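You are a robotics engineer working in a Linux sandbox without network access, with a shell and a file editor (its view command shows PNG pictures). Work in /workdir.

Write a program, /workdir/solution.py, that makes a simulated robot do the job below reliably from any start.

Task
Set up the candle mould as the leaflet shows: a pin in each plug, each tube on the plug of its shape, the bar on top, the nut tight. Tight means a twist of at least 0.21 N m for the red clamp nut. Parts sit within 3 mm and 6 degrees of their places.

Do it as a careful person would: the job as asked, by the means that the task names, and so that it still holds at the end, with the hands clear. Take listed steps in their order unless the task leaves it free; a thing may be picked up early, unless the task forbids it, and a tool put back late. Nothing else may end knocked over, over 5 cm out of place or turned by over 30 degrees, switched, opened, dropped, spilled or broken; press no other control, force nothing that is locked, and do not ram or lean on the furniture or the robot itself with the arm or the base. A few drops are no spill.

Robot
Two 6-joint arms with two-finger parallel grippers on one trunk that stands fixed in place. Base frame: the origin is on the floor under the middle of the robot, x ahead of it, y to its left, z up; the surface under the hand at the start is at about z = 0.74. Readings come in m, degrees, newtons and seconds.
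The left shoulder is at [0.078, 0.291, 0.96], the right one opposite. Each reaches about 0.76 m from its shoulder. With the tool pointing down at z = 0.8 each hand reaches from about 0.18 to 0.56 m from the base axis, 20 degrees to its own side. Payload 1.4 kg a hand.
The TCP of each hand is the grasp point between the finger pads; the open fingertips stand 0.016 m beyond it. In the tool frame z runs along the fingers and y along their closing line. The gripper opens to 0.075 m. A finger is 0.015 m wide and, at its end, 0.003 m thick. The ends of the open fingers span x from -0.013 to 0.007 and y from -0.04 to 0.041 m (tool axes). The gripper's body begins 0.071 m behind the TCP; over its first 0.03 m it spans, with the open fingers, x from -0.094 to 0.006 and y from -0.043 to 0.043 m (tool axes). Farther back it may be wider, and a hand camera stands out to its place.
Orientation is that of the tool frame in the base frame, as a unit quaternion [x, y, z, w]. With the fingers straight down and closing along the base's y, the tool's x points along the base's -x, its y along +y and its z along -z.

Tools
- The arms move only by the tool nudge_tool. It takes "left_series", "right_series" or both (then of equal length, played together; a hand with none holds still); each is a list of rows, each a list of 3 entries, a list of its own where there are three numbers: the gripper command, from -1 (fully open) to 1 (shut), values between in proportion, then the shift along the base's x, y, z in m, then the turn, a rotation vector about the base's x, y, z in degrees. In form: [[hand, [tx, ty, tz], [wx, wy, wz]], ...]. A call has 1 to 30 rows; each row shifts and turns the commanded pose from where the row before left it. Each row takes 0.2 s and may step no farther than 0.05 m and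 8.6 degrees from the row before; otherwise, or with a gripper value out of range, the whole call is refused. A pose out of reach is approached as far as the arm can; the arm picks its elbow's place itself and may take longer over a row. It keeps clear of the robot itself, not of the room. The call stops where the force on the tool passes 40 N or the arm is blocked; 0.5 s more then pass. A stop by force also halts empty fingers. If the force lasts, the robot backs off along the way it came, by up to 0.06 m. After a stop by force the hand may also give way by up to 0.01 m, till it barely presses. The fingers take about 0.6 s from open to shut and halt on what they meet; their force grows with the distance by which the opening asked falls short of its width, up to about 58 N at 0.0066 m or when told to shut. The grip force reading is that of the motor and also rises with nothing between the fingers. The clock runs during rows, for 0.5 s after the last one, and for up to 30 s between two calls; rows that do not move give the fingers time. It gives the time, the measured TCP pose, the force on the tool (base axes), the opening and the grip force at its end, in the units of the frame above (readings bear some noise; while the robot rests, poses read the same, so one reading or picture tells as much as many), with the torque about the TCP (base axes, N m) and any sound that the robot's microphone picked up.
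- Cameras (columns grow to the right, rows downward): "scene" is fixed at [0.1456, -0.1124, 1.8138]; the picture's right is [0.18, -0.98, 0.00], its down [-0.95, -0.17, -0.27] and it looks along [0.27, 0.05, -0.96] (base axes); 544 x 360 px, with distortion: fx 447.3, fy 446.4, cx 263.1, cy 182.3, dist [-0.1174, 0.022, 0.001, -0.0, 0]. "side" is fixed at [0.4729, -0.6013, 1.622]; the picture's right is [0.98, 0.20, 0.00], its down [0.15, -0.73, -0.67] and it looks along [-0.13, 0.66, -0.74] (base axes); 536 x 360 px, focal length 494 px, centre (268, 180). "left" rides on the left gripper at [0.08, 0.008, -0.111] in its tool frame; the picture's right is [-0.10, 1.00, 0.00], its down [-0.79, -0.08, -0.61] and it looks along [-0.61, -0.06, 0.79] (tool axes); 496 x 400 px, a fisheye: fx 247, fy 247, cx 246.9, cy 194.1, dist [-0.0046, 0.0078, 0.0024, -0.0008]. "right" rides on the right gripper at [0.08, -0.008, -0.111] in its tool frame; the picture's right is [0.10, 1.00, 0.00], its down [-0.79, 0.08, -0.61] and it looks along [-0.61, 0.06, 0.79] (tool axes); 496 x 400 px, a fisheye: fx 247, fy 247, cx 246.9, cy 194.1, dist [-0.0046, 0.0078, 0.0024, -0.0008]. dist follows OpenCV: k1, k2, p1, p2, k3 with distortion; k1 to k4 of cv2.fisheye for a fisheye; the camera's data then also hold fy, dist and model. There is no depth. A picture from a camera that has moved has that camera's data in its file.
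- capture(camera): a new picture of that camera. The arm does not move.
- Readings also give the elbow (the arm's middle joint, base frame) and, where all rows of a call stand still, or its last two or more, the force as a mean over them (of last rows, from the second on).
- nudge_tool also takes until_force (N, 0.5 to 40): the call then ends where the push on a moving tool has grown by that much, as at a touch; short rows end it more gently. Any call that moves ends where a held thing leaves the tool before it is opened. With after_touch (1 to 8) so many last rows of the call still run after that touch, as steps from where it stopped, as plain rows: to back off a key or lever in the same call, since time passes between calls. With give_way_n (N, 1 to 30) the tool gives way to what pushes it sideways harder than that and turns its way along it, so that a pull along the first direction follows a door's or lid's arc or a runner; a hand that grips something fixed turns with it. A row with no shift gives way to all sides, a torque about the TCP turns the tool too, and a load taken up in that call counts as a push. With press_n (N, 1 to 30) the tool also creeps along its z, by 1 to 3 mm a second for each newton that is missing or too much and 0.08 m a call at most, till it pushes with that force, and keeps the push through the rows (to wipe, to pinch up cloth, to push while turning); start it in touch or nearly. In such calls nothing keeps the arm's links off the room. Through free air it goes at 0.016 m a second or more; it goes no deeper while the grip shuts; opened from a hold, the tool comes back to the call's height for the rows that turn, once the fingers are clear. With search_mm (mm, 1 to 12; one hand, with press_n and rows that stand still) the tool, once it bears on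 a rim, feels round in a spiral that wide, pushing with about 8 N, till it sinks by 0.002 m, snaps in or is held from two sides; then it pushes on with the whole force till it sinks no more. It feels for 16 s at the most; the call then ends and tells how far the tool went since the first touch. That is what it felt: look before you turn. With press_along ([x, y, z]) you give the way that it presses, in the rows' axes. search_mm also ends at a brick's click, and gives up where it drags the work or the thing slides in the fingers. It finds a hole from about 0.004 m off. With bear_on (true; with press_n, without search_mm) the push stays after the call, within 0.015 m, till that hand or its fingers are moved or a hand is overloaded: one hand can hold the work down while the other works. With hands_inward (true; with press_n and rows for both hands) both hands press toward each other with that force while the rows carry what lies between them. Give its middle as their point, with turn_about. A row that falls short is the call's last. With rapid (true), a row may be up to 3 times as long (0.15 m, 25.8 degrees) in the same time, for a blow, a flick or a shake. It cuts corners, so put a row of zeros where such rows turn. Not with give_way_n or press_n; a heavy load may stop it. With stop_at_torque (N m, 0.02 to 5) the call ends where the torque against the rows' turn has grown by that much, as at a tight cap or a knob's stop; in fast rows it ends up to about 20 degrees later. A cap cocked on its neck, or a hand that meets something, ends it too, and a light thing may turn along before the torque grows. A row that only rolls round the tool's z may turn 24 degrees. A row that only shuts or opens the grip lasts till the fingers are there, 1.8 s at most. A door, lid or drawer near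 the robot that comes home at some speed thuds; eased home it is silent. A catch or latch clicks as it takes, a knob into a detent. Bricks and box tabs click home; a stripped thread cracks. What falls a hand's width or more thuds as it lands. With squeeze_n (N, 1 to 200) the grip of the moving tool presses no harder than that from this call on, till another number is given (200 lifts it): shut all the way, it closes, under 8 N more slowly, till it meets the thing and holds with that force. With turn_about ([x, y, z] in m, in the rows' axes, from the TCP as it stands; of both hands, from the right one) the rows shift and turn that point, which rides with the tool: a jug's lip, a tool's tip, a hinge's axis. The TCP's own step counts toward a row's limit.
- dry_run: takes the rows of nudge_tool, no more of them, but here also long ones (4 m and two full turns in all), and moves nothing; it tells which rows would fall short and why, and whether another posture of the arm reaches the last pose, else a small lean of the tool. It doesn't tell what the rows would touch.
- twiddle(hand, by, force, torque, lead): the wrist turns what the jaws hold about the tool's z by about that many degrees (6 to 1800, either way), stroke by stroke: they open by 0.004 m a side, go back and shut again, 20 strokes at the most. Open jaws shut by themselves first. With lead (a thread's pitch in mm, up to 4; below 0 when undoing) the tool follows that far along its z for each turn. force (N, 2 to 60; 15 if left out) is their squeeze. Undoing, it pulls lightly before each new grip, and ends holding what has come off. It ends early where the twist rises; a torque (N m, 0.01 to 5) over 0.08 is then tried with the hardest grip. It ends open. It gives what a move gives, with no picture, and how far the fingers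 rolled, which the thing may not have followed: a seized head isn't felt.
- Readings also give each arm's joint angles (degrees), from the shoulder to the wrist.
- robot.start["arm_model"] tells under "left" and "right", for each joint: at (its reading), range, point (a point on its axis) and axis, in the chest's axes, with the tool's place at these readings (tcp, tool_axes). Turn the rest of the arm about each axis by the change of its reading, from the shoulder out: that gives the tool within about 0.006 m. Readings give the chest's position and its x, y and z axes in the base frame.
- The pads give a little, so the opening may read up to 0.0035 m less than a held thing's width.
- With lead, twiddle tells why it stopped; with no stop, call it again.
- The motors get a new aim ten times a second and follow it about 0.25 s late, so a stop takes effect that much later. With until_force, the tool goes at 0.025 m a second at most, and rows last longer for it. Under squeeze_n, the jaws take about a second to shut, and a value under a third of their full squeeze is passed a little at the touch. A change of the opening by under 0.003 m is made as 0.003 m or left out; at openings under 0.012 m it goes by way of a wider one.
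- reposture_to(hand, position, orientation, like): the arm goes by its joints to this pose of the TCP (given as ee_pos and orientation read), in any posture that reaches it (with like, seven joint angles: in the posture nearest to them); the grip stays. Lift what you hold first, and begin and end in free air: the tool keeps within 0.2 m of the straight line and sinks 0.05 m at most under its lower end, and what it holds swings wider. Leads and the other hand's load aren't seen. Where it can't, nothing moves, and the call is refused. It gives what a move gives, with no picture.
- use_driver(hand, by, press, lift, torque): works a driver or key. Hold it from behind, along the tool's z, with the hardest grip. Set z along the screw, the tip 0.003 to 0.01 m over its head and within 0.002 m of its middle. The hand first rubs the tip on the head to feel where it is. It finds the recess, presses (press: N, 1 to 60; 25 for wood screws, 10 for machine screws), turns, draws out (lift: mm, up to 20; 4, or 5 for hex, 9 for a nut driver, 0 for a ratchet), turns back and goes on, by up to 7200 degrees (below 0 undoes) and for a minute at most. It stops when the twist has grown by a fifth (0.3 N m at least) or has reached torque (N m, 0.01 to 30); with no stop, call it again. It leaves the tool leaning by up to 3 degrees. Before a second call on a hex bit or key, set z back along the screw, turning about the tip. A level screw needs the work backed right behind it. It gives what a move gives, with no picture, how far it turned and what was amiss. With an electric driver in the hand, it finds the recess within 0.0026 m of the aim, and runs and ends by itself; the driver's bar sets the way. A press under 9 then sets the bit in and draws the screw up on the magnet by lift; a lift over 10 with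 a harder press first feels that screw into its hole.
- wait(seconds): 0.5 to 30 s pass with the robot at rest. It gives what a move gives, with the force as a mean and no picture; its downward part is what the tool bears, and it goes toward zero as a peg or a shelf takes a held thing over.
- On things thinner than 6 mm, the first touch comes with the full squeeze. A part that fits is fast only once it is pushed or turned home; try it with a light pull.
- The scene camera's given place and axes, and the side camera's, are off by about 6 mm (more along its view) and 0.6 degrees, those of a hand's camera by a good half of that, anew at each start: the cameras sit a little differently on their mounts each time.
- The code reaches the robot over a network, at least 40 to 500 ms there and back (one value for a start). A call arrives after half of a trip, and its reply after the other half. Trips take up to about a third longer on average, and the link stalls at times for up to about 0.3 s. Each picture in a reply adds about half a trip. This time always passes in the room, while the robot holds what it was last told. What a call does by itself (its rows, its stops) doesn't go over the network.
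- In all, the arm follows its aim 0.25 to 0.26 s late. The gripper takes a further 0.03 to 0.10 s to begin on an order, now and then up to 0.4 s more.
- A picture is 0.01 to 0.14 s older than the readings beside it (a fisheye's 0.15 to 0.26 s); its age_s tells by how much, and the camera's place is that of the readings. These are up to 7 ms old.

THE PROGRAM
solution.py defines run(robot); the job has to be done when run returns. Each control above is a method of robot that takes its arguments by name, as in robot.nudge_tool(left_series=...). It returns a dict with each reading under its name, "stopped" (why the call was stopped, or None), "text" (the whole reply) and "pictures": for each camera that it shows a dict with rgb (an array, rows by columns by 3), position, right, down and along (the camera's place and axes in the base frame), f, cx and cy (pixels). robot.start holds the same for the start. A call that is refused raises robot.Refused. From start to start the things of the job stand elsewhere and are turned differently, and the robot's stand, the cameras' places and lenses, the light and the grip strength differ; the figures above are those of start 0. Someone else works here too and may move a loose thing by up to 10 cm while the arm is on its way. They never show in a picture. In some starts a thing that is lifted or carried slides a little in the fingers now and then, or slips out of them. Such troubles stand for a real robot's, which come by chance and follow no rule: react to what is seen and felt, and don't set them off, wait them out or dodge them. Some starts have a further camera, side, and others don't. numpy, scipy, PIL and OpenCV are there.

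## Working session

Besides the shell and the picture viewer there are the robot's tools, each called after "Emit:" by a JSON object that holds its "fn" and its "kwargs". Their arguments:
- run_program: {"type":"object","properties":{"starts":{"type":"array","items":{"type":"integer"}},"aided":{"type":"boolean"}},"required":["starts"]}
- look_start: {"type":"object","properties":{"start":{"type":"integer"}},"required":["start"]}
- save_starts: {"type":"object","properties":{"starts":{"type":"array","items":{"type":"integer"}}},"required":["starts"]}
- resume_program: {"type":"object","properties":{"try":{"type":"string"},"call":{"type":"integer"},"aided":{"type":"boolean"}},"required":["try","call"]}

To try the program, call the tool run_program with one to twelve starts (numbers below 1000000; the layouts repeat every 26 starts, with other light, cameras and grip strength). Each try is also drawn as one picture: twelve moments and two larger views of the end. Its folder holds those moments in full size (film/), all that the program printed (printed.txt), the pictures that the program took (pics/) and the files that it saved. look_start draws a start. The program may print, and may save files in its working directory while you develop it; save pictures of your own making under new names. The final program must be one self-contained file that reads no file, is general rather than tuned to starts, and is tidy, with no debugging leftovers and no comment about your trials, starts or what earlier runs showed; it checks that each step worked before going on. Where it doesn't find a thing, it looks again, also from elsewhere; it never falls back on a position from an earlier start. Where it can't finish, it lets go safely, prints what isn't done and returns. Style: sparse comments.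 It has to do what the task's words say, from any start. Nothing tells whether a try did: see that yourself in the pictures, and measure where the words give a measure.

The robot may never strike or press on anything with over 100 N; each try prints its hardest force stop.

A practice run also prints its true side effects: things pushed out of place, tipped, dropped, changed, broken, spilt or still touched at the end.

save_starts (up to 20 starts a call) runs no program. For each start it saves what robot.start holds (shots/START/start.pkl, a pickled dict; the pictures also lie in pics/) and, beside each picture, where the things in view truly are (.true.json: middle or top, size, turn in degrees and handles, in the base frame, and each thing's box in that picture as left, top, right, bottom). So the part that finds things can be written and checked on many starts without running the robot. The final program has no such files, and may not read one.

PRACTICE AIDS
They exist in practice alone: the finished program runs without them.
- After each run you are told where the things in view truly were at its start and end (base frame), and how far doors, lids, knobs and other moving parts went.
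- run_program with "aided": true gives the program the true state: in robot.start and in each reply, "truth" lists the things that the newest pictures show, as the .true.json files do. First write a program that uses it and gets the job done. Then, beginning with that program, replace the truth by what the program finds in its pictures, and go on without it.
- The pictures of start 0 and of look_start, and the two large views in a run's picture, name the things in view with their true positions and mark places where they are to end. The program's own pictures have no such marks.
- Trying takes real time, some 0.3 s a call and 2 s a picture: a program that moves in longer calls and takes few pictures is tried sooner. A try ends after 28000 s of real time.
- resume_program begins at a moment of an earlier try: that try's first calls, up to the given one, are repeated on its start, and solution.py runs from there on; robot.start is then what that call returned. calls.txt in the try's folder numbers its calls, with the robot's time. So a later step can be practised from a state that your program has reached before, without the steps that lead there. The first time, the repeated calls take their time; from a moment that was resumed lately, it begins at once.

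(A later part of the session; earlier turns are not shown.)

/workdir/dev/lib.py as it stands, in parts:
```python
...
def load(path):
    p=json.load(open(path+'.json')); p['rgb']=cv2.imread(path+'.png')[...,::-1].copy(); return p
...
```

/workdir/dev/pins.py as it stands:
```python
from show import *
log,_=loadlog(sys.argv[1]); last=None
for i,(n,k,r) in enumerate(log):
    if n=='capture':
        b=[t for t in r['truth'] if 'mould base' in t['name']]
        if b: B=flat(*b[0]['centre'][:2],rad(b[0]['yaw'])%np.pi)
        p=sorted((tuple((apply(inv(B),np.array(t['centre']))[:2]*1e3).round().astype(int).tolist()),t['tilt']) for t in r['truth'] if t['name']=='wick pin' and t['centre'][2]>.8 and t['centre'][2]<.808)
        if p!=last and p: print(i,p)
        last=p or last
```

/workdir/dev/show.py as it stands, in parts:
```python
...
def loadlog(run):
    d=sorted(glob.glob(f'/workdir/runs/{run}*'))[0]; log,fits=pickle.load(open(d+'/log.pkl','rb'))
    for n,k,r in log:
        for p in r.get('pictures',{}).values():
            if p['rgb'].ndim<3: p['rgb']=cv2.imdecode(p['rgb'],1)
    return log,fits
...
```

```bash
cd /workdir/dev; cat > pins2.py <<'E'
from show import *
for run in sys.argv[1:]:
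    log,_=loadlog(run); last=None; out=[]
    for i,(n,k,r) in enumerate(log):
        if n in('capture','start'):
            p=[t['tilt'] for t in sorted(r['truth'],key=lambda t:t['centre'][0]) if t['name']=='wick pin' and t['centre'][2]<.796]
            if p!=last and p: out.append(f'{i}:{"".join(map(str,p))}')
            last=p or last
    print(run,*out[:25])
E
python3 pins2.py 020_start0 020_start1 020_start2 020_start3 020_start10 020_start13; python3 pins.py 020_start1; python3 - <<'E'
import pickle
log,_=pickle.load(open('/workdir/runs/020_start3/log.pkl','rb'))
print([t for t in log[0][2]['truth'] if 'pin' in t['name']][:2])
E
```

```text
020_start0 0:2222 44:333 70:34 99:4
020_start1 0:2222 45:333 69:33 92:3
020_start2 0:2222 44:323 88:23 116:3
020_start3 0:2222 42:333 66:23 89:4
020_start10 0:2222 94:333 120:33
020_start13 0:2222 49:333 83:33 111:3
57 [((101, 1), 2)]
81 [((44, -1), 2), ((101, 1), 2)]
105 [((-44, -2), 2), ((44, -1), 2), ((101, 1), 2)]
129 [((-100, -2), 3), ((-44, -2), 2), ((44, -1), 2), ((101, 1), 3)]
152 [((-100, -2), 3), ((-44, -2), 3), ((44, -1), 2), ((101, 1), 3)]
211 [((-100, -2), 3), ((-44, -2), 3), ((44, -1), 2), ((101, 2), 3)]
275 [((-101, -1), 2), ((-45, -1), 2), ((44, 1), 1), ((99, 0), 1)]
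303 [((-101, 0), 1), ((-45, -1), 2), ((44, 1), 1), ((99, 0), 2)]
340 [((-101, 0), 1), ((-45, -1), 1), ((44, 1), 1), ((99, 0), 2)]
350 [((-101, 0), 1), ((-45, 0), 1), ((44, 1), 1), ((99, 0), 2)]
355 [((-101, 0), 1), ((-45, 0), 2), ((44, 1), 1), ((99, 0), 2)]
360 [((-101, 0), 1), ((-45, 0), 1), ((44, 1), 1), ((99, 0), 2)]
390 [((-101, 0), 1), ((-45, 0), 1), ((44, 0), 0), ((99, 0), 2)]
395 [((-101, 0), 1), ((-45, 0), 2), ((44, 0), 0), ((99, 0), 2)]
405 [((-101, 0), 1), ((-45, 0), 2), ((44, 1), 1), ((99, 0), 2)]
410 [((-101, 0), 1), ((-45, 0), 1), ((44, 1), 1), ((99, 0), 2)]
415 [((-101, 0), 1), ((-45, 0), 2), ((44, 0), 0), ((99, 0), 2)]
450 [((-101, 0), 2), ((-45, 0), 2), ((44, 0), 0), ((99, 0), 2)]
494 [((-101, 0), 2), ((-45, 0), 2), ((44, 0), 0), ((99, 0), 1)]
521 [((-101, 0), 1), ((-45, 0), 1), ((44, 1), 1), ((99, 0), 1)]
[{'name': 'wick pin', 'centre': [0.44, -0.191, 0.793], 'size': [0.004, 0.004, 0.09], 'yaw': -96.0, 'tilt': 2, 'foot_top_z': [0.748, 0.838]}, {'name': 'wick pin', 'centre': [0.476, -0.195, 0.793], 'size': [0.004, 0.004, 0.09], 'yaw': -96.0, 'tilt': 2, 'foot_top_z': [0.748, 0.838]}]
```

```bash
cd /workdir; wc -l dev/*.py; cat build.sh dev/build.sh 2>/dev/null
```

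```text
    16 dev/a1.py
    49 dev/arm0.py
     7 dev/armcal.py
    37 dev/armcal2.py
    38 dev/armcal3.py
    27 dev/b1.py
    86 dev/basegeo.py
    37 dev/cam.py
    42 dev/e_cal.py
    26 dev/e_prime.py
    27 dev/e_step.py
    19 dev/e_step2.py
     5 dev/ed.py
    30 dev/edge.py
    33 dev/f1.py
    38 dev/f2.py
    48 dev/fing.py
    17 dev/k1.py
    16 dev/k2.py
     7 dev/k3.py
    35 dev/kin.py
    30 dev/lib.py
    15 dev/n1.py
   192 dev/p1.py
   521 dev/p2.py
   314 dev/p3.py
   133 dev/p4.py
   525 dev/p5.py
     9 dev/pins.py
     9 dev/pins2.py
    16 dev/plot.py
    11 dev/rec.py
    25 dev/show.py
    16 dev/sv1.py
    11 dev/sv2.py
    12 dev/sv3.py
    15 dev/sv4.py
    22 dev/sv5.py
    18 dev/t1.py
    36 dev/t2.py
    38 dev/t3.py
    27 dev/t4.py
    29 dev/t5.py
   131 dev/trace.py
    38 dev/x_bar.py
    27 dev/x_nut.py
    20 dev/x_nut2.py
    22 dev/x_nut3.py
    27 dev/x_under.py
     9 dev/z1.py
    11 dev/z2.py
  2949 total
#!/bin/bash
# build.sh final | dev [state.pkl] [extra.py]
cd /workdir/dev
if [ "$1" = final ]; then cat p[0-9].py > ../solution.py
else { cat p[0-9].py; echo; echo "RESUME='$2'"; [ -n "$3" ] && cat $3; cat trace.py; } > ../solution.py; fi
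python3 -c "import ast;ast.parse(open('/workdir/solution.py').read())" && wc -l ../solution.py
```

```bash
cd /workdir/dev; cat p1.py p2.py
```

```text
"""Sets up the candle mould: pins, tubes, bar, nut.

The scene camera gives a map of the kit. Each hand calibrates its arm and camera on the
mould base, then fits known part outlines in its own pictures to pick and place the parts.
Poses are 4x4 matrices in the base frame; lengths are in metres, angles in radians.
"""
import copy

import cv2
import numpy as np
from scipy.optimize import least_squares
from scipy.spatial.transform import Rotation

TABLE = 0.74
UP = np.array([0.0, 0.0, 1.0])
rad = np.radians
norm = np.linalg.norm


class Trouble(Exception):
    """A step did not work out."""


# ---------------------------------------------------------------- geometry

def rot(axis, angle):
    angle = np.asarray(angle, float)
    R = np.zeros(angle.shape + (3, 3))
    i, j = (axis + 1) % 3, (axis + 2) % 3
    R[..., axis, axis] = 1
    R[..., i, i] = R[..., j, j] = np.cos(angle)
    R[..., j, i] = np.sin(angle)
    R[..., i, j] = -np.sin(angle)
    return R


def expm(w):
    w = np.array(w, float)
    return Rotation.from_rotvec(w.reshape(-1, 3)).as_matrix().reshape(w.shape + (3,))


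def logm(R):
    return Rotation.from_matrix(R.reshape(-1, 3, 3)).as_rotvec().reshape(R.shape[:-1])


def pose(p=(0, 0, 0), R=np.eye(3)):
    p = np.asarray(p, float)
    T = np.zeros(np.broadcast_shapes(p.shape[:-1], R.shape[:-2]) + (4, 4))
    T[..., :3, :3], T[..., :3, 3], T[..., 3, 3] = R, p, 1
    return T


def inv(T):
    R = T[..., :3, :3].swapaxes(-1, -2)
    return pose(-(R @ T[..., :3, 3:])[..., 0], R)


def apply(T, P):
    P = np.asarray(P, float)
    if P.ndim == 1:
        return T[..., :3, :3] @ P + T[..., :3, 3]
    return P @ T[..., :3, :3].swapaxes(-1, -2) + T[..., None, :3, 3]


def shifted(T, d):
    return pose(d) @ T


def nudged(T, d):
    """T shifted by d[:3] and turned about its own origin by d[3:], in world axes."""
    return pose(T[..., :3, 3] + d[..., :3], expm(d[..., 3:]) @ T[..., :3, :3])


def offset(A, B):
    turn = logm(A[..., :3, :3] @ B[..., :3, :3].swapaxes(-1, -2))
    return np.concatenate([A[..., :3, 3] - B[..., :3, 3], turn], -1)


def flat(x, y, yaw=0.0, z=TABLE):
    return pose(np.stack(np.broadcast_arrays(x, y, z), -1), rot(2, yaw))


def yaw_of(T):
    return np.arctan2(T[..., 1, 0], T[..., 0, 0])


def lean_of(T):
    return np.arccos(np.clip(T[..., 2, 2], -1, 1))


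def unit(v):
    return v / (norm(v, axis=-1, keepdims=True) + 1e-12)


def ramp(x, low, high):
    return np.clip((x - low) / (high - low), 0, 1)


def spread(mm, degrees, axes=np.eye(3)):
    """Pose covariance from standard deviations along the given axes."""
    sigma = np.r_[np.ones(3) * mm * 1e-3, rad(np.ones(3) * degrees)]
    A = np.kron(np.eye(2), axes)
    return A @ np.diag(sigma ** 2) @ A.T


def hinged(cov, arm):
    """A covariance about the point at arm from a frame's origin, restated for that origin."""
    lever = np.eye(6)
    lever[:3, 3:] = np.cross(arm, np.eye(3)).T
    return lever @ cov @ lever.T


def levelled(T):
    return flat(T[0, 3], T[1, 3], yaw_of(T))


def turned_about(point, R):
    return pose(point) @ pose(R=R) @ pose(-np.asarray(point))


def tool_axes(azimuth, tilt):
    """Fingers down, leaning by tilt toward azimuth, with the closing line level."""
    return rot(2, azimuth) @ rot(1, np.pi - np.asarray(tilt))


# ---------------------------------------------------------------- cameras

def sample(image, uv):
    uv = np.asarray(uv, np.float32)
    grid = uv.reshape(len(uv), -1, 2)
    values = cv2.remap(image, grid, None, cv2.INTER_LINEAR, borderMode=cv2.BORDER_REPLICATE)
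    return values.reshape(uv.shape[:-1] + image.shape[2:])


class View:
    """One picture with its lens, its pose and a map of what blocks its sight."""

    def __init__(self, picture, gains=1.0):
        self.image = (np.asarray(picture['rgb']) * gains).astype(np.float32)
        axes = np.array([picture['right'], picture['down'], picture['along']], float).T
        self.T = pose(picture['position'], Rotation.from_matrix(axes).as_matrix())
        self.focal = np.array([picture['f'], picture.get('fy', picture['f'])], float)
        self.centre = np.array([picture['cx'], picture['cy']], float)
        self.fisheye = picture.get('model') == 'fisheye'
        self.dist = np.array(picture.get('dist', np.zeros(5)), float)
        self.size = np.array(self.image.shape[1::-1])
        self.blocked = np.zeros(self.image.shape[:2], np.float32)

    @property
    def eye(self):
        return self.T[:3, 3]

    def project(self, P):
        X, k = (P - self.eye) @ self.T[:3, :3], self.dist
        if self.fisheye:
            r = np.hypot(X[..., 0], X[..., 1]) + 1e-12
            t = np.arctan2(r, X[..., 2])
            u = np.minimum(t * t, 2.5)
            xy = X[..., :2] * (t * (1 + u * (k[0] + u * (k[1] + u * (k[2] + u * k[3])))) / r)[..., None]
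        else:
            x, y = np.moveaxis(X[..., :2] / np.maximum(X[..., 2:], 1e-3), -1, 0)
            u = np.minimum(x * x + y * y, 1.5)
            g = 1 + u * (k[0] + u * (k[1] + u * k[4]))
            xy = np.stack([x * g + 2 * k[2] * x * y + k[3] * (u + 2 * x * x),
                           y * g + 2 * k[3] * x * y + k[2] * (u + 2 * y * y)], -1)
        return xy * self.focal + self.centre

    def without(self, shells, margin=2):
        """A copy in which the convex hulls of these point sets block the sight."""
        view = copy.copy(self)
        view.blocked = self.blocked.copy()
        for P in shells:
            if ((P - self.eye) @ self.T[:3, 2]).min() > 0:
                corners = cv2.convexHull(np.clip(self.project(P), -3000, 3000).round().astype(np.int32))
                cv2.fillConvexPoly(view.blocked, corners, 1)
                cv2.polylines(view.blocked, [corners], True, 1, 2 * margin)
        return view

    def shows(self, uv):
        inside = ((uv > 2) & (uv < self.size - 3)).all(-1)
        if self.fisheye:
            inside &= norm(uv - self.centre, axis=-1) < 1.1 * self.focal[0]
        return inside & (sample(self.blocked, uv) < 0.5)

    def plan(self, z, middle, half, step):
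        """The picture laid onto the level plane at z: colours, validity and the grid."""
        ticks = np.arange(-half, half, step)
        grid = np.stack(np.broadcast_arrays(middle[0] + ticks[:, None], middle[1] + ticks, z), -1)
        uv = self.project(grid)
        pixels = step * self.focal[0] / norm(np.r_[middle[:2], z] - self.eye)
        image = cv2.GaussianBlur(self.image, (0, 0), max(0.3, 0.35 * pixels))
        return sample(image, uv), self.shows(uv), grid


# ---------------------------------------------------------------- what the parts look like

RED = np.array([1.0, -0.6, -0.4])
BRIGHT = np.full(3, 1 / 3)
GREY_ON_MAT = np.array([-1.0, 2.0, -1.0])
ANY = np.zeros(3)


def brightness(c):
    return np.log(c.mean(-1) + 8)


def excess(c, more, less):
    return (c[..., more] - c[..., less]) / (c[..., more] + c[..., less] + 12)


def redness(c):
    return ramp(excess(c, 0, 1), 0.12, 0.22) * ramp(np.abs(excess(c, 1, 2) - 0.02), 0.24, 0.15)


def blueness(c):
    return ramp(excess(c, 2, 0), 0.12, 0.28)


def greenness(c):
    return ramp(np.minimum(excess(c, 1, 0), excess(c, 1, 2) + 0.06), 0.03, 0.13)


def amberness(c):
    return ramp(excess(c, 1, 2), 0.08, 0.25) * ramp(excess(c, 0, 1), -0.02, 0.04)


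def greyness(c):
    return ramp(np.ptp(c, axis=-1) / (c.mean(-1) + 20), 0.36, 0.2)


def warmth(c):
    return excess(c, 1, 2)


def brownness(c):
    return ramp(excess(c, 0, 1), 0.02, 0.05) * ramp(np.abs(warmth(c) - 0.075), 0.1, 0.05)


class Outline:
    """A convex outline: its corners, and points on its sides with their outward normals."""

    def __init__(self, corners, spacing=0.004):
        self.corners = np.array(corners, float)
        points, normals = [], []
        for a, b in zip(self.corners, np.roll(self.corners, -1, 0)):
            n = max(1, int(round(norm(b - a) / spacing)) - 1)
            points += [a + (b - a) * (k + 1) / (n + 1) for k in range(n)]
            normals += [unit((b - a)[::-1] * [1, -1])] * n
        self.points, self.normals = np.array(points), np.array(normals)


def ellipse(a, b=None, n=32):
    t = np.arange(n) * 2 * np.pi / n
    return Outline(np.c_[a * np.cos(t), (b or a) * np.sin(t)] / np.cos(np.pi / n), 1)


def polygon(n, apothem):
    t = (np.arange(n) + 0.5) * 2 * np.pi / n
    return Outline(np.c_[np.cos(t), np.sin(t)] * apothem / np.cos(np.pi / n))


def rectangle(a, b, spacing=0.006):
    return Outline([(a, b), (-a, b), (-a, -b), (a, -b)], spacing)


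def edges(points, along, outward, colour, contrast=20.0, weight=1.0):
    """Rows of point, tangent, outward direction, colour step, usual contrast and weight."""
    rows = np.zeros((len(points), 14))
    rows[:, :3], rows[:, 3:6], rows[:, 6:9] = points, along, outward
    rows[:, 9:12], rows[:, 12], rows[:, 13] = colour, contrast, weight
    return rows


def loop(outline, z, colour, at=(0, 0), **kind):
    N = np.c_[outline.normals, np.zeros(len(outline.normals))]
    return edges(np.c_[outline.points + at, np.full(len(N), z)], np.cross(UP, N), N, colour, **kind)


def facing(outline, eye, at=(0, 0)):
    return ((eye[:2] - outline.points - at) * outline.normals).sum(1)


def flanks(outline, low, high, eye, colour, **kind):
    """The silhouette of a prism's walls, without the end that faces the eye."""
    rows = []
    near = facing(outline, eye) > 0.03 * norm(eye)
    for z, sign in ((low, -1), (high, 1)):
        if sign * (eye[2] - z) < 0:
            rows.append(loop(outline, z, colour, **kind)[near])
            rows[-1][:, 6:9] = sign * UP
    if near.any():
        across = unit(np.array([-eye[1], eye[0]]))
        sight = outline.corners - eye[:2]
        bearing = sight @ across / norm(sight, axis=1)
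        z = np.linspace(low, high, int((high - low) / 0.005) + 3)[1:-1]
        for k, sign in ((bearing.argmax(), 1), (bearing.argmin(), -1)):
            points = np.c_[np.tile(outline.corners[k], (len(z), 1)), z]
            rows.append(edges(points, UP, np.r_[sign * across, 0], colour, **kind))
    return rows


def end_toward(eye, height):
    return [z for z, sign in ((0, -1), (height, 1)) if sign * (eye[2] - z) > 0.1 * norm(eye)]


class Part:
    """A rigid thing whose frame lies in the middle of its foot, z up.

    Its solids are rows of middle (3), half size (3) and the radius of the upright edges. It looks
    alike turns times in a full turn (0: always). It belongs at place in the mould's frame, and
    is brought down to it from rise above; from entry above on, it has to fit.
    """
    turns = 1
    sides = np.arange(0, 360, 15)
    best_tilt, sweep, squeeze, weight, in_block = 15, 0, 30, 0.0, False
    rise, entry, peek = 0.046, 0.016, 0.0

    def __init__(self, name, half, height, radius=0.0):
        self.name, self.half, self.height, self.level = name, np.array(half), height, height
        self.solids = np.array([[0, 0, height / 2, *half, height / 2, radius]])
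        self.T = self.place = self.seat = None

    @property
    def middle(self):
        return apply(self.T, UP * self.height / 2)

    def at(self, T):
        twin = copy.copy(self)
        twin.T = T
        return twin

    def width(self, side):
        return 2 * self.half[1]

    def pinches(self, tilt):
        """Where to grip, as a height on the part, the point of the tool that goes there, and a cost."""
        return [(0.0015 + 0.006 * np.cos(tilt) + 0.006 * abs(np.sin(tilt)), (-0.001, 0, 0.01), 0)]

    def balls(self):
        r = self.half.min() if self.height > 0.02 else self.height
        x, z = (np.linspace(a, b, int((b - a) / max(r, 0.006)) + 2) for a, b in (
            (r - self.half[0], self.half[0] - r), (r / 2, max(r / 2, self.height - r / 2))))
        return np.array([(a, 0, b, r) for a in np.unique(x) for b in np.unique(z)])

    def distance(self, P):
        """How far points lie outside the part."""
        P, nearest = apply(inv(self.T), P), np.inf
        for s in self.solids:
            d = np.abs(P - s[:3]) - s[3:6] + (s[6], s[6], 0)
            side = np.hypot(np.maximum(d[..., 0], 0), np.maximum(d[..., 1], 0)) - s[6]
            nearest = np.minimum(nearest, np.hypot(np.maximum(side, 0), np.maximum(d[..., 2], 0))
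                                 + np.minimum(np.maximum(side, d[..., 2]), 0))
        return nearest

    def shell(self):
        """Points round each solid, for its shadow in a picture."""
        t = np.arange(16) * np.pi / 8 + 0.01
        ring = np.c_[np.cos(t), np.sin(t)]
        for s in self.solids:
            xy = s[:2] + np.sign(ring) * (s[3:5] - s[6]) + ring * s[6]
            yield apply(self.T, np.vstack([np.c_[xy, np.full(16, s[2] + k * s[5])] for k in (-1, 1)]))


class Base(Part):
    sure = 0.6
    PLATE, PLUG_TOP, POST_TOP, HOLE_DEPTH = 0.0198, 0.0358, 0.112, 0.016
    SEATS = (0.1, 0.044, -0.044, -0.1)
    PLUGS = (ellipse(0.019), polygon(4, 0.0171), ellipse(0.0142, 0.0225), polygon(6, 0.0175))
    RIM, HOLE, POST = rectangle(0.1343, 0.0398, 0.008), ellipse(0.0035, n=10), ellipse(0.0035, n=16)

    def __init__(self):
        super().__init__('base', (0.135, 0.04), self.PLATE)
        plugs = [[x, 0, 0.028, 0.02, 0.021, 0.008, 0.012] for x in self.SEATS]
        self.solids = np.vstack([self.solids, plugs, [0, 0, 0.056, 0.004, 0.004, 0.056, 0.004]])
        self.covered, self.post_foot = [False] * 4, self.PLATE
        self.level = self.PLUG_TOP

    def edges(self, eye):
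        near = facing(self.RIM, eye)
        rows = [loop(self.RIM, self.PLATE, GREY_ON_MAT, contrast=14, weight=0.4)[near < 0],
                loop(self.RIM, self.PLATE, BRIGHT, contrast=14, weight=0.4)[near > 0.02],
                loop(self.RIM, 0.0038, -BRIGHT, contrast=14, weight=0.3)[near > 0.06]]
        for x, plug, covered in zip(self.SEATS, self.PLUGS, self.covered):
            if not covered:
                slope = facing(plug, eye, (x, 0)) / (eye[2] - self.PLUG_TOP)
                side = loop(plug, np.nan, RED, (x, 0), contrast=25)
                side[:, 2] = np.where(slope > 0, self.PLATE, self.PLUG_TOP + np.where(slope > -0.85, -0.0017, 0.0003))
                side[:, :3] -= 0.00165 * side[:, 6:9] * (slope <= -0.85)[:, None]
                rows += [side, loop(self.HOLE, self.PLUG_TOP, (-0.7, -0.2, -0.1), (x, 0), weight=0.6)]
        return np.vstack(rows + flanks(self.POST, self.post_foot, self.POST_TOP - 0.005, eye, ANY, weight=0.5)[-2:])

    def gains(self, view):
        """The colour gains that make the grey plate look grey."""
        spots = [(x, y, self.PLATE) for x in (-0.125, -0.072, -0.015, 0.015, 0.072, 0.125) for y in (-0.033, 0.033)]
        uv = view.project(apply(self.T, spots))
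        colours = sample(view.image, uv[view.shows(uv)] if view.shows(uv).any() else uv) + 1
        return np.clip(np.median(colours.mean(1, keepdims=True) / colours, 0), 0.85, 1.18)

    def likeness(self, plan):
        inner = np.vstack([plug.points[::3] - 0.005 * plug.normals[::3] + (x, 0)
                           for x, plug in zip(self.SEATS, self.PLUGS)])
        between = [(x, y) for x in (-0.072, 0, 0.072) for y in (-0.03, 0.03)]
        return plan.mean(redness, inner) * (1 - plan.mean(redness, between))


class Pin(Part):
    turns, best_tilt, squeeze, weight, sure = 0, 25, 200, 0.15, 0.3
    SIDE = ellipse(0.002, n=12)

    def __init__(self):
        super().__init__('pin', (0.002, 0.002), 0.09, 0.002)
        self.sunk, self.in_block = 0.0, True

    def pinches(self, tilt):
        return [(0.055, (-0.002, 0, 0.005), 0), (0.07, (-0.002, 0, 0.005), 0.5)]

    def edges(self, eye):
        rows = flanks(self.SIDE, self.sunk + 0.002, self.height - 0.002, eye, ANY, contrast=16)[-2:]
        across = unit(np.cross(UP, eye))
        for z, out in ((0.0006, -UP), (self.height - 0.0006, UP))[self.sunk > 0:]:
            rows.append(edges([z * UP], across, out, ANY, contrast=12, weight=2))
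            rows += [edges([z * UP - 0.0015 * out + 0.0013 * k * across], 0.4 * k * across - out, k * across + out, ANY, 14)
                     for k in (-1, 1)]
        return np.vstack(rows)


class Tube(Part):
    weight, rise = 1.15, 0.105
    WALL = 0.0032

    def __init__(self, name, shape, half, radius, turns, sides, tint, sure):
        super().__init__(name + ' tube', half, 0.07, radius)
        self.outer, self.inner, self.turns, self.tint = shape(0), shape(self.WALL), turns, tint
        self.sides, self.sure = np.arange(90, 450, sides), sure

    def width(self, side):
        return np.ptp(self.outer.corners @ (-np.sin(side), np.cos(side)))

    def pinches(self, tilt):
        deep, shallow = (-0.002, 0, 0.005), (-0.003, 0, 0.011)
        return [(0.045, deep, 0), (0.052, deep, 0.2), (0.06, deep, 0.8), (0.059, shallow, 2)]

    def edges(self, eye):
        rows = flanks(self.outer, 0, self.height, eye, ANY, contrast=16, weight=0.7)
        for z in end_toward(eye, self.height):
            near = facing(self.outer, eye) > 0
            rows += [loop(self.inner, z, -BRIGHT), loop(self.outer, z, BRIGHT)[near],
                     loop(self.outer, z, ANY, weight=0.7)[~near]]
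        return np.vstack(rows)

    def likeness(self, plan):
        P, N = self.outer.points[::2], self.outer.normals[::2]
        rim = P - N * self.WALL / 2
        ridge = (0.75 * plan.step(brightness, rim, P - 0.007 * N, 0.3)
                 + 0.25 * plan.step(brightness, rim, P + 0.004 * N, 0.15))
        return ridge * (0.2 + 0.8 * plan.mean(self.tint, np.vstack([rim, rim, P - 0.005 * N])))


class Bar(Part):
    turns, sides, best_tilt, squeeze, weight, sure = 2, np.array([0, 180]), -5, 200, 1.45, 0.66
    entry, peek = 0.022, 0.023
    FACE = rectangle(0.128, 0.009)
    HOLES = [(x, ellipse(0.0031 if x else 0.0043, n=10)) for x in Base.SEATS + (0,)]

    def __init__(self):
        super().__init__('bar', (0.128, 0.009), 0.01)

    def edges(self, eye):
        z = self.height if eye[2] > 0 else 0
        return np.vstack([loop(self.FACE, z, BRIGHT, weight=0.7)]
                         + [loop(hole, z, -BRIGHT, (x, 0)) for x, hole in self.HOLES])

    def likeness(self, plan):
        xs = np.array([-0.12, -0.085, -0.06, -0.022, 0.022, 0.06, 0.085, 0.12])
        face = np.array([(x, y) for x in xs for y in (-0.005, 0.005)])
        holes = np.array([(x, 0) for x, _ in self.HOLES])
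        return (plan.step(brightness, face, face * (1, 2.8), 0.25) * plan.mean(greyness, face[::2])
                * (0.4 + 0.6 * plan.step(brightness, holes + (0.009, 0), holes, 0.2)))


class Nut(Part):
    turns, best_tilt, sweep, weight, sure = 0, 10, 6, 0.4, 0.66
    rise, entry = 0.04, 0.012
    PITCH, THREAD_START = 0.00125, 0.0075
    SIDE, BORE, BOSS = ellipse(0.0155, n=28), ellipse(0.004, n=10), 0.004

    def __init__(self):
        super().__init__('nut', (0.016, 0.016), 0.015, 0.016)

    def pinches(self, tilt):
        return [(0.0025 + 0.006 * np.cos(tilt) + 0.006 * abs(np.sin(tilt)), (-0.001, 0, 0.01), 0)]

    def edges(self, eye):
        rows = flanks(self.SIDE, self.BOSS, self.height, eye, RED, contrast=25)
        for z in end_toward(eye, self.height):
            near = facing(self.SIDE, eye) > 0
            rows += [loop(self.SIDE, z, RED, contrast=25)[~near],
                     loop(self.SIDE, z, (0.8, 0.1, 0.1), weight=0.5)[near], loop(self.BORE, z, (-1, 0, 0))]
        return np.vstack(rows)

    def likeness(self, plan):
        N = self.SIDE.normals[::2]
        return (plan.mean(redness, 0.011 * N) * ramp(plan.mean(redness, 0.022 * N), 0.95, 0.45)
                * (0.2 + 0.8 * plan.step(brightness, 0.009 * N[::2], 0 * N[::2], 0.3)))


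class Crown:
    """What shows of the mould from close above: the rims of its tubes, the post and the bar."""
    name = 'crown'

    def __init__(self, parts):
        self.tubes = [part for part in parts if isinstance(part, Tube) and part.seat is not None]
        self.bar = next((part for part in parts if isinstance(part, Bar) and part.seat is not None), None)

    def edges(self, eye):
        foot = Base.PLATE + (0.08 if self.bar else 0.07)
        rows = flanks(Base.POST, foot, Base.POST_TOP - 0.001, eye, ANY, weight=2)[-2:]
        for part in self.tubes + [self.bar] * bool(self.bar):
            own = part.edges(apply(inv(part.seat), eye))
            own = own[own[:, 2] > part.height - 1e-4]
            own[:, :3], own[:, 13] = apply(part.seat, own[:, :3]), 0.3 * own[:, 13]
            own[:, 3:9] = (own[:, 3:9].reshape(-1, 3) @ part.seat[:3, :3].T).reshape(-1, 6)
            rows.append(own)
        return np.vstack(rows)


class Block(Part):
    turns, sure = 2, 0.62
    FACE = rectangle(0.075, 0.025)
    HOLES, HOLE_FLOOR = (-0.054, -0.018, 0.018, 0.054), 0.008

    def __init__(self):
        super().__init__('pin block', (0.075, 0.025), 0.026)

    def edges(self, eye):
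        near = facing(self.FACE, eye) > 0
        return np.vstack(flanks(self.FACE, 0, self.height, eye, -BRIGHT, weight=0.6)
                         + [loop(self.FACE, self.height, BRIGHT)[near],
                            loop(self.FACE, self.height, ANY, contrast=14)[~near]])

    def likeness(self, plan):
        P, N = self.FACE.points[::2], self.FACE.normals[::2]
        inner, outer, ends = P - 0.004 * N, P + 0.005 * N, np.abs(N[:, 0]) > 0.5
        return (np.minimum(*(plan.differ(warmth, inner[k], outer[k], 0.07) for k in (ends, ~ends)))
                * plan.mean(brownness, inner))


class Leaflet(Part):
    """A sheet that leans back; its frame lies in the middle of its lower edge, y to the front."""
    LEAN, LENGTH = rad(29), 0.297

    def __init__(self):
        super().__init__('leaflet', (0.21, 0.003), self.LENGTH)
        self.solids[0, [1, 4]] = -0.04, 0.043

    def edges(self, eye):
        x, z = np.linspace(-0.2, 0.2, 30), np.linspace(0.01, 0.29, 15)
        rows = [edges(np.c_[x, 0 * x, 0 * x + h], (1, 0, 0), k * UP, BRIGHT, weight=w)
                for h, k, w in ((0, -1, 1), (self.LENGTH, 1, 0.5))]
        return np.vstack(rows + [edges(np.c_[0 * z + 0.21 * k, 0 * z, z], UP, (k, 0, 0), (0, 0.3, 0.7))
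                                 for k in (-1, 1)])


def make_tubes():
    return [Tube('round', lambda d: ellipse(0.0231 - d), (0.023, 0.023), 0.023, 0, 15, greyness, 0.62),
            Tube('square', lambda d: polygon(4, 0.021 - d), (0.021, 0.021), 0, 4, 90, blueness, 0.47),
            Tube('oval', lambda d: ellipse(0.0182 - d, 0.0265 - d), (0.018, 0.0265), 0.018, 2, 90, amberness, 0.45),
            Tube('hexagonal', lambda d: polygon(6, 0.0214 - d), (0.0215, 0.0245), 0.019, 6, 60, greenness, 0.47)]


# ---------------------------------------------------------------- finding parts in pictures

class Plan:
    """Scores a pattern of points at every place of a plan view, for one yaw at a time."""

    def __init__(self, view, z, middle, half, size):
        self.cell, self.pad = 0.0016, int(size / 0.0016) + 2
        self.colours, valid, grid = view.plan(z, middle, half + self.pad * self.cell, self.cell)
        self.valid, self.layers, self.turn = valid.astype(np.float32), {}, np.eye(2)
        self.grid = self.at(grid, (0, 0))

    def at(self, layer, point):
        i, j = self.pad + np.round(self.turn @ point / self.cell).astype(int)
        n = len(layer) - 2 * self.pad
        return layer[i:i + n, j:j + n]

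    def layer(self, feature):
        if feature not in self.layers:
            self.layers[feature] = feature(self.colours).astype(np.float32)
        return self.layers[feature]

    def average(self, value, *points):
        total = count = 0
        for group in zip(*points):
            seen = self.at(self.valid, group[0]) * self.at(self.valid, group[-1])
            total, count = total + seen * value(*group), count + seen
        return total / np.maximum(count, 0.7 * len(points[0]))

    def mean(self, feature, points):
        return self.average(lambda p: self.at(self.layer(feature), p), points)

    def step(self, feature, high, low, full):
        F = self.layer(feature)
        return self.average(lambda a, b: np.clip((self.at(F, a) - self.at(F, b)) / full, 0, 1), high, low)

    def differ(self, feature, first, second, full):
        F = self.layer(feature)
        return self.average(lambda a, b: np.minimum(np.abs(self.at(F, a) - self.at(F, b)) / full, 1), first, second)


def detect(view, part, middle, half, allowed=None, count=4):
    """The likeliest upright poses of a part on the table, as (score, pose), best first."""
    size = norm(part.half)
    plan = Plan(view, TABLE + part.level, middle, half, size + 0.012)
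    span = 2 * np.pi / part.turns if part.turns else 1e-3
    best = np.zeros(plan.grid.shape[:2], np.float32)
    yaws = best.copy()
    for yaw in np.arange(0, span, 0.005 / size):
        plan.turn = rot(2, yaw)[:2, :2]
        score = part.likeness(plan)
        yaws[score > best], best = yaw, np.maximum(best, score)
    if allowed is not None:
        best *= allowed(plan.grid)
    best = cv2.GaussianBlur(best, (0, 0), 0.6) * 0.3 + best * 0.7
    found = []
    for _ in range(count):
        k = np.unravel_index(best.argmax(), best.shape)
        found.append((float(best[k]), flat(*plan.grid[k][:2], yaws[k])))
        best[norm(plan.grid - plan.grid[k], axis=-1) < 0.025] = 0
    return found


def edge_geometry(view, rows, T):
    P = apply(T, rows[:, :3])
    uv = view.project(P)
    along, outward = (view.project(P + 1e-4 * rows[:, k:k + 3] @ T[:3, :3].T) - uv for k in (3, 6))
    normal = unit(along[:, ::-1] * (1, -1))
    return P, uv, normal * np.sign((outward * normal).sum(1))[:, None]


def edge_strength(step, colour):
    """How strongly colour steps (..., rows, 3) agree with what each row expects."""
    return np.where(colour.any(-1), (step * colour).sum(-1), norm(step, axis=-1) / 1.7)


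def match_edges(view, rows, uv, normal, reach):
    """The nearest strong edge along each normal: its distance in pixels and a weight."""
    s = np.arange(-reach - 1.5, reach + 1.51, 0.5)
    tangent = normal[:, ::-1] * (1, -1)
    line = uv + s[:, None, None] * normal
    colours = sum(sample(view.image, line + k * tangent) for k in (-1, 0, 1)) / 3
    e, s = edge_strength(colours[:-2] - colours[2:], rows[:, 9:12]), s[1:-1]
    peaks = np.where((e[1:-1] >= e[:-2]) & (e[1:-1] >= e[2:]), e[1:-1], 0)
    peaks = np.sqrt(np.maximum(peaks, 0)) * np.exp(-0.5 * (s[1:-1, None] / reach) ** 2)
    k, i = peaks.argmax(0) + 1, np.arange(len(uv))
    a, b, c = e[k - 1, i], e[k, i], e[k + 1, i]
    distance = s[k] + 0.5 * np.clip(0.5 * (a - c) / np.minimum(a - 2 * b + c, -1e-6), -1, 1)
    return distance, ramp(b / rows[:, 12], 0.2, 1) * (peaks.max(0) > 0)


def visible_edges(view, part, T):
    rows = part.edges(apply(inv(T), view.eye))
    return rows[view.shows(view.project(apply(T, rows[:, :3])))]


class Fit:
    """A pose refined on a part's edges under a Gaussian prior, and how well it agrees."""

    def __init__(self, view, part, prior, cov, start=None, reaches=(4, 3, 2, 1.5, 1.5)):
        T, firmness = prior if start is None else start, np.linalg.inv(cov)
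        self.T, self.cov, self.info, self.quality, self.support = T, cov, 0 * cov, 0.0, 0.0
        for reach in reaches:
            rows = visible_edges(view, part, T)
            if len(rows) < 8:
                return
            P, uv, normal = edge_geometry(view, rows, T)
            distance, strength = getattr(part, 'match', match_edges)(view, rows, uv, normal, reach)
            moved = view.project(apply(nudged(T, 1e-6 * np.eye(6)), rows[:, :3]))
            J = ((moved - uv) * normal).sum(-1).T / 1e-6
            d, drift = np.zeros(6), offset(T, prior)
            for _ in range(4):
                agree = strength / (1 + ((distance - J @ d) / max(0.9, reach / 1.6)) ** 2) ** 2
                w = agree * rows[:, 13] / 0.6 ** 2
                info = J.T @ (J * w[:, None])
                d = np.linalg.solve(info + firmness, J.T @ (w * distance) - firmness @ drift)
            T = nudged(T, d)
        self.T, self.info, self.cov = T, info, np.linalg.inv(info + firmness)
        self.support = agree @ rows[:, 13]
        self.quality = self.support / rows[:, 13].sum()
        self.surprise = (drift + d) @ firmness @ (drift + d)


def search(view, part, prior, cov, tries=3000, keep=4):
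    """Like Fit, but first scans the prior's whole spread for the part's outline."""
    rows = part.edges(apply(inv(prior), view.eye))
    rows = rows[::len(rows) // 120 + 1]
    _, uv, normal = edge_geometry(view, rows, prior)
    random, root = np.random.default_rng(0), np.linalg.cholesky(cov)
    sweep = view.project(apply(nudged(prior, root.T), rows[:, :3])) - uv
    blur = np.clip(norm(sweep, axis=(0, 2)).mean() / 5, 1, 5)
    z, jitter = 1.3 * random.standard_normal((tries, 6)), 0.4
    z[0] = 0
    for width in np.geomspace(blur, 1, 4):
        image = cv2.GaussianBlur(view.image, (0, 0), 0.7 * width)
        uv = view.project(apply(nudged(prior, z @ root.T), rows[:, :3]))
        step = sample(image, uv - width * normal) - sample(image, uv + width * normal)
        agree = np.clip(edge_strength(step, rows[:, 9:12]) / (2.5 * rows[:, 12]), 0, 1)
        score = np.where(view.shows(uv), agree, 0.2) @ rows[:, 13] / rows[:, 13].sum()
        elite = z[np.argsort(0.002 * (z * z).sum(1) - score)[:tries // 40]]
        z = np.vstack([elite, np.repeat(elite, 15, 0) + jitter * random.standard_normal((15 * len(elite), 6))])
        jitter *= 0.5
    starts = [prior] + list(nudged(prior, elite[:3 * keep:3] @ root.T))
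    return max((Fit(view, part, prior, cov, T) for T in starts), key=lambda fit: fit.support)
```

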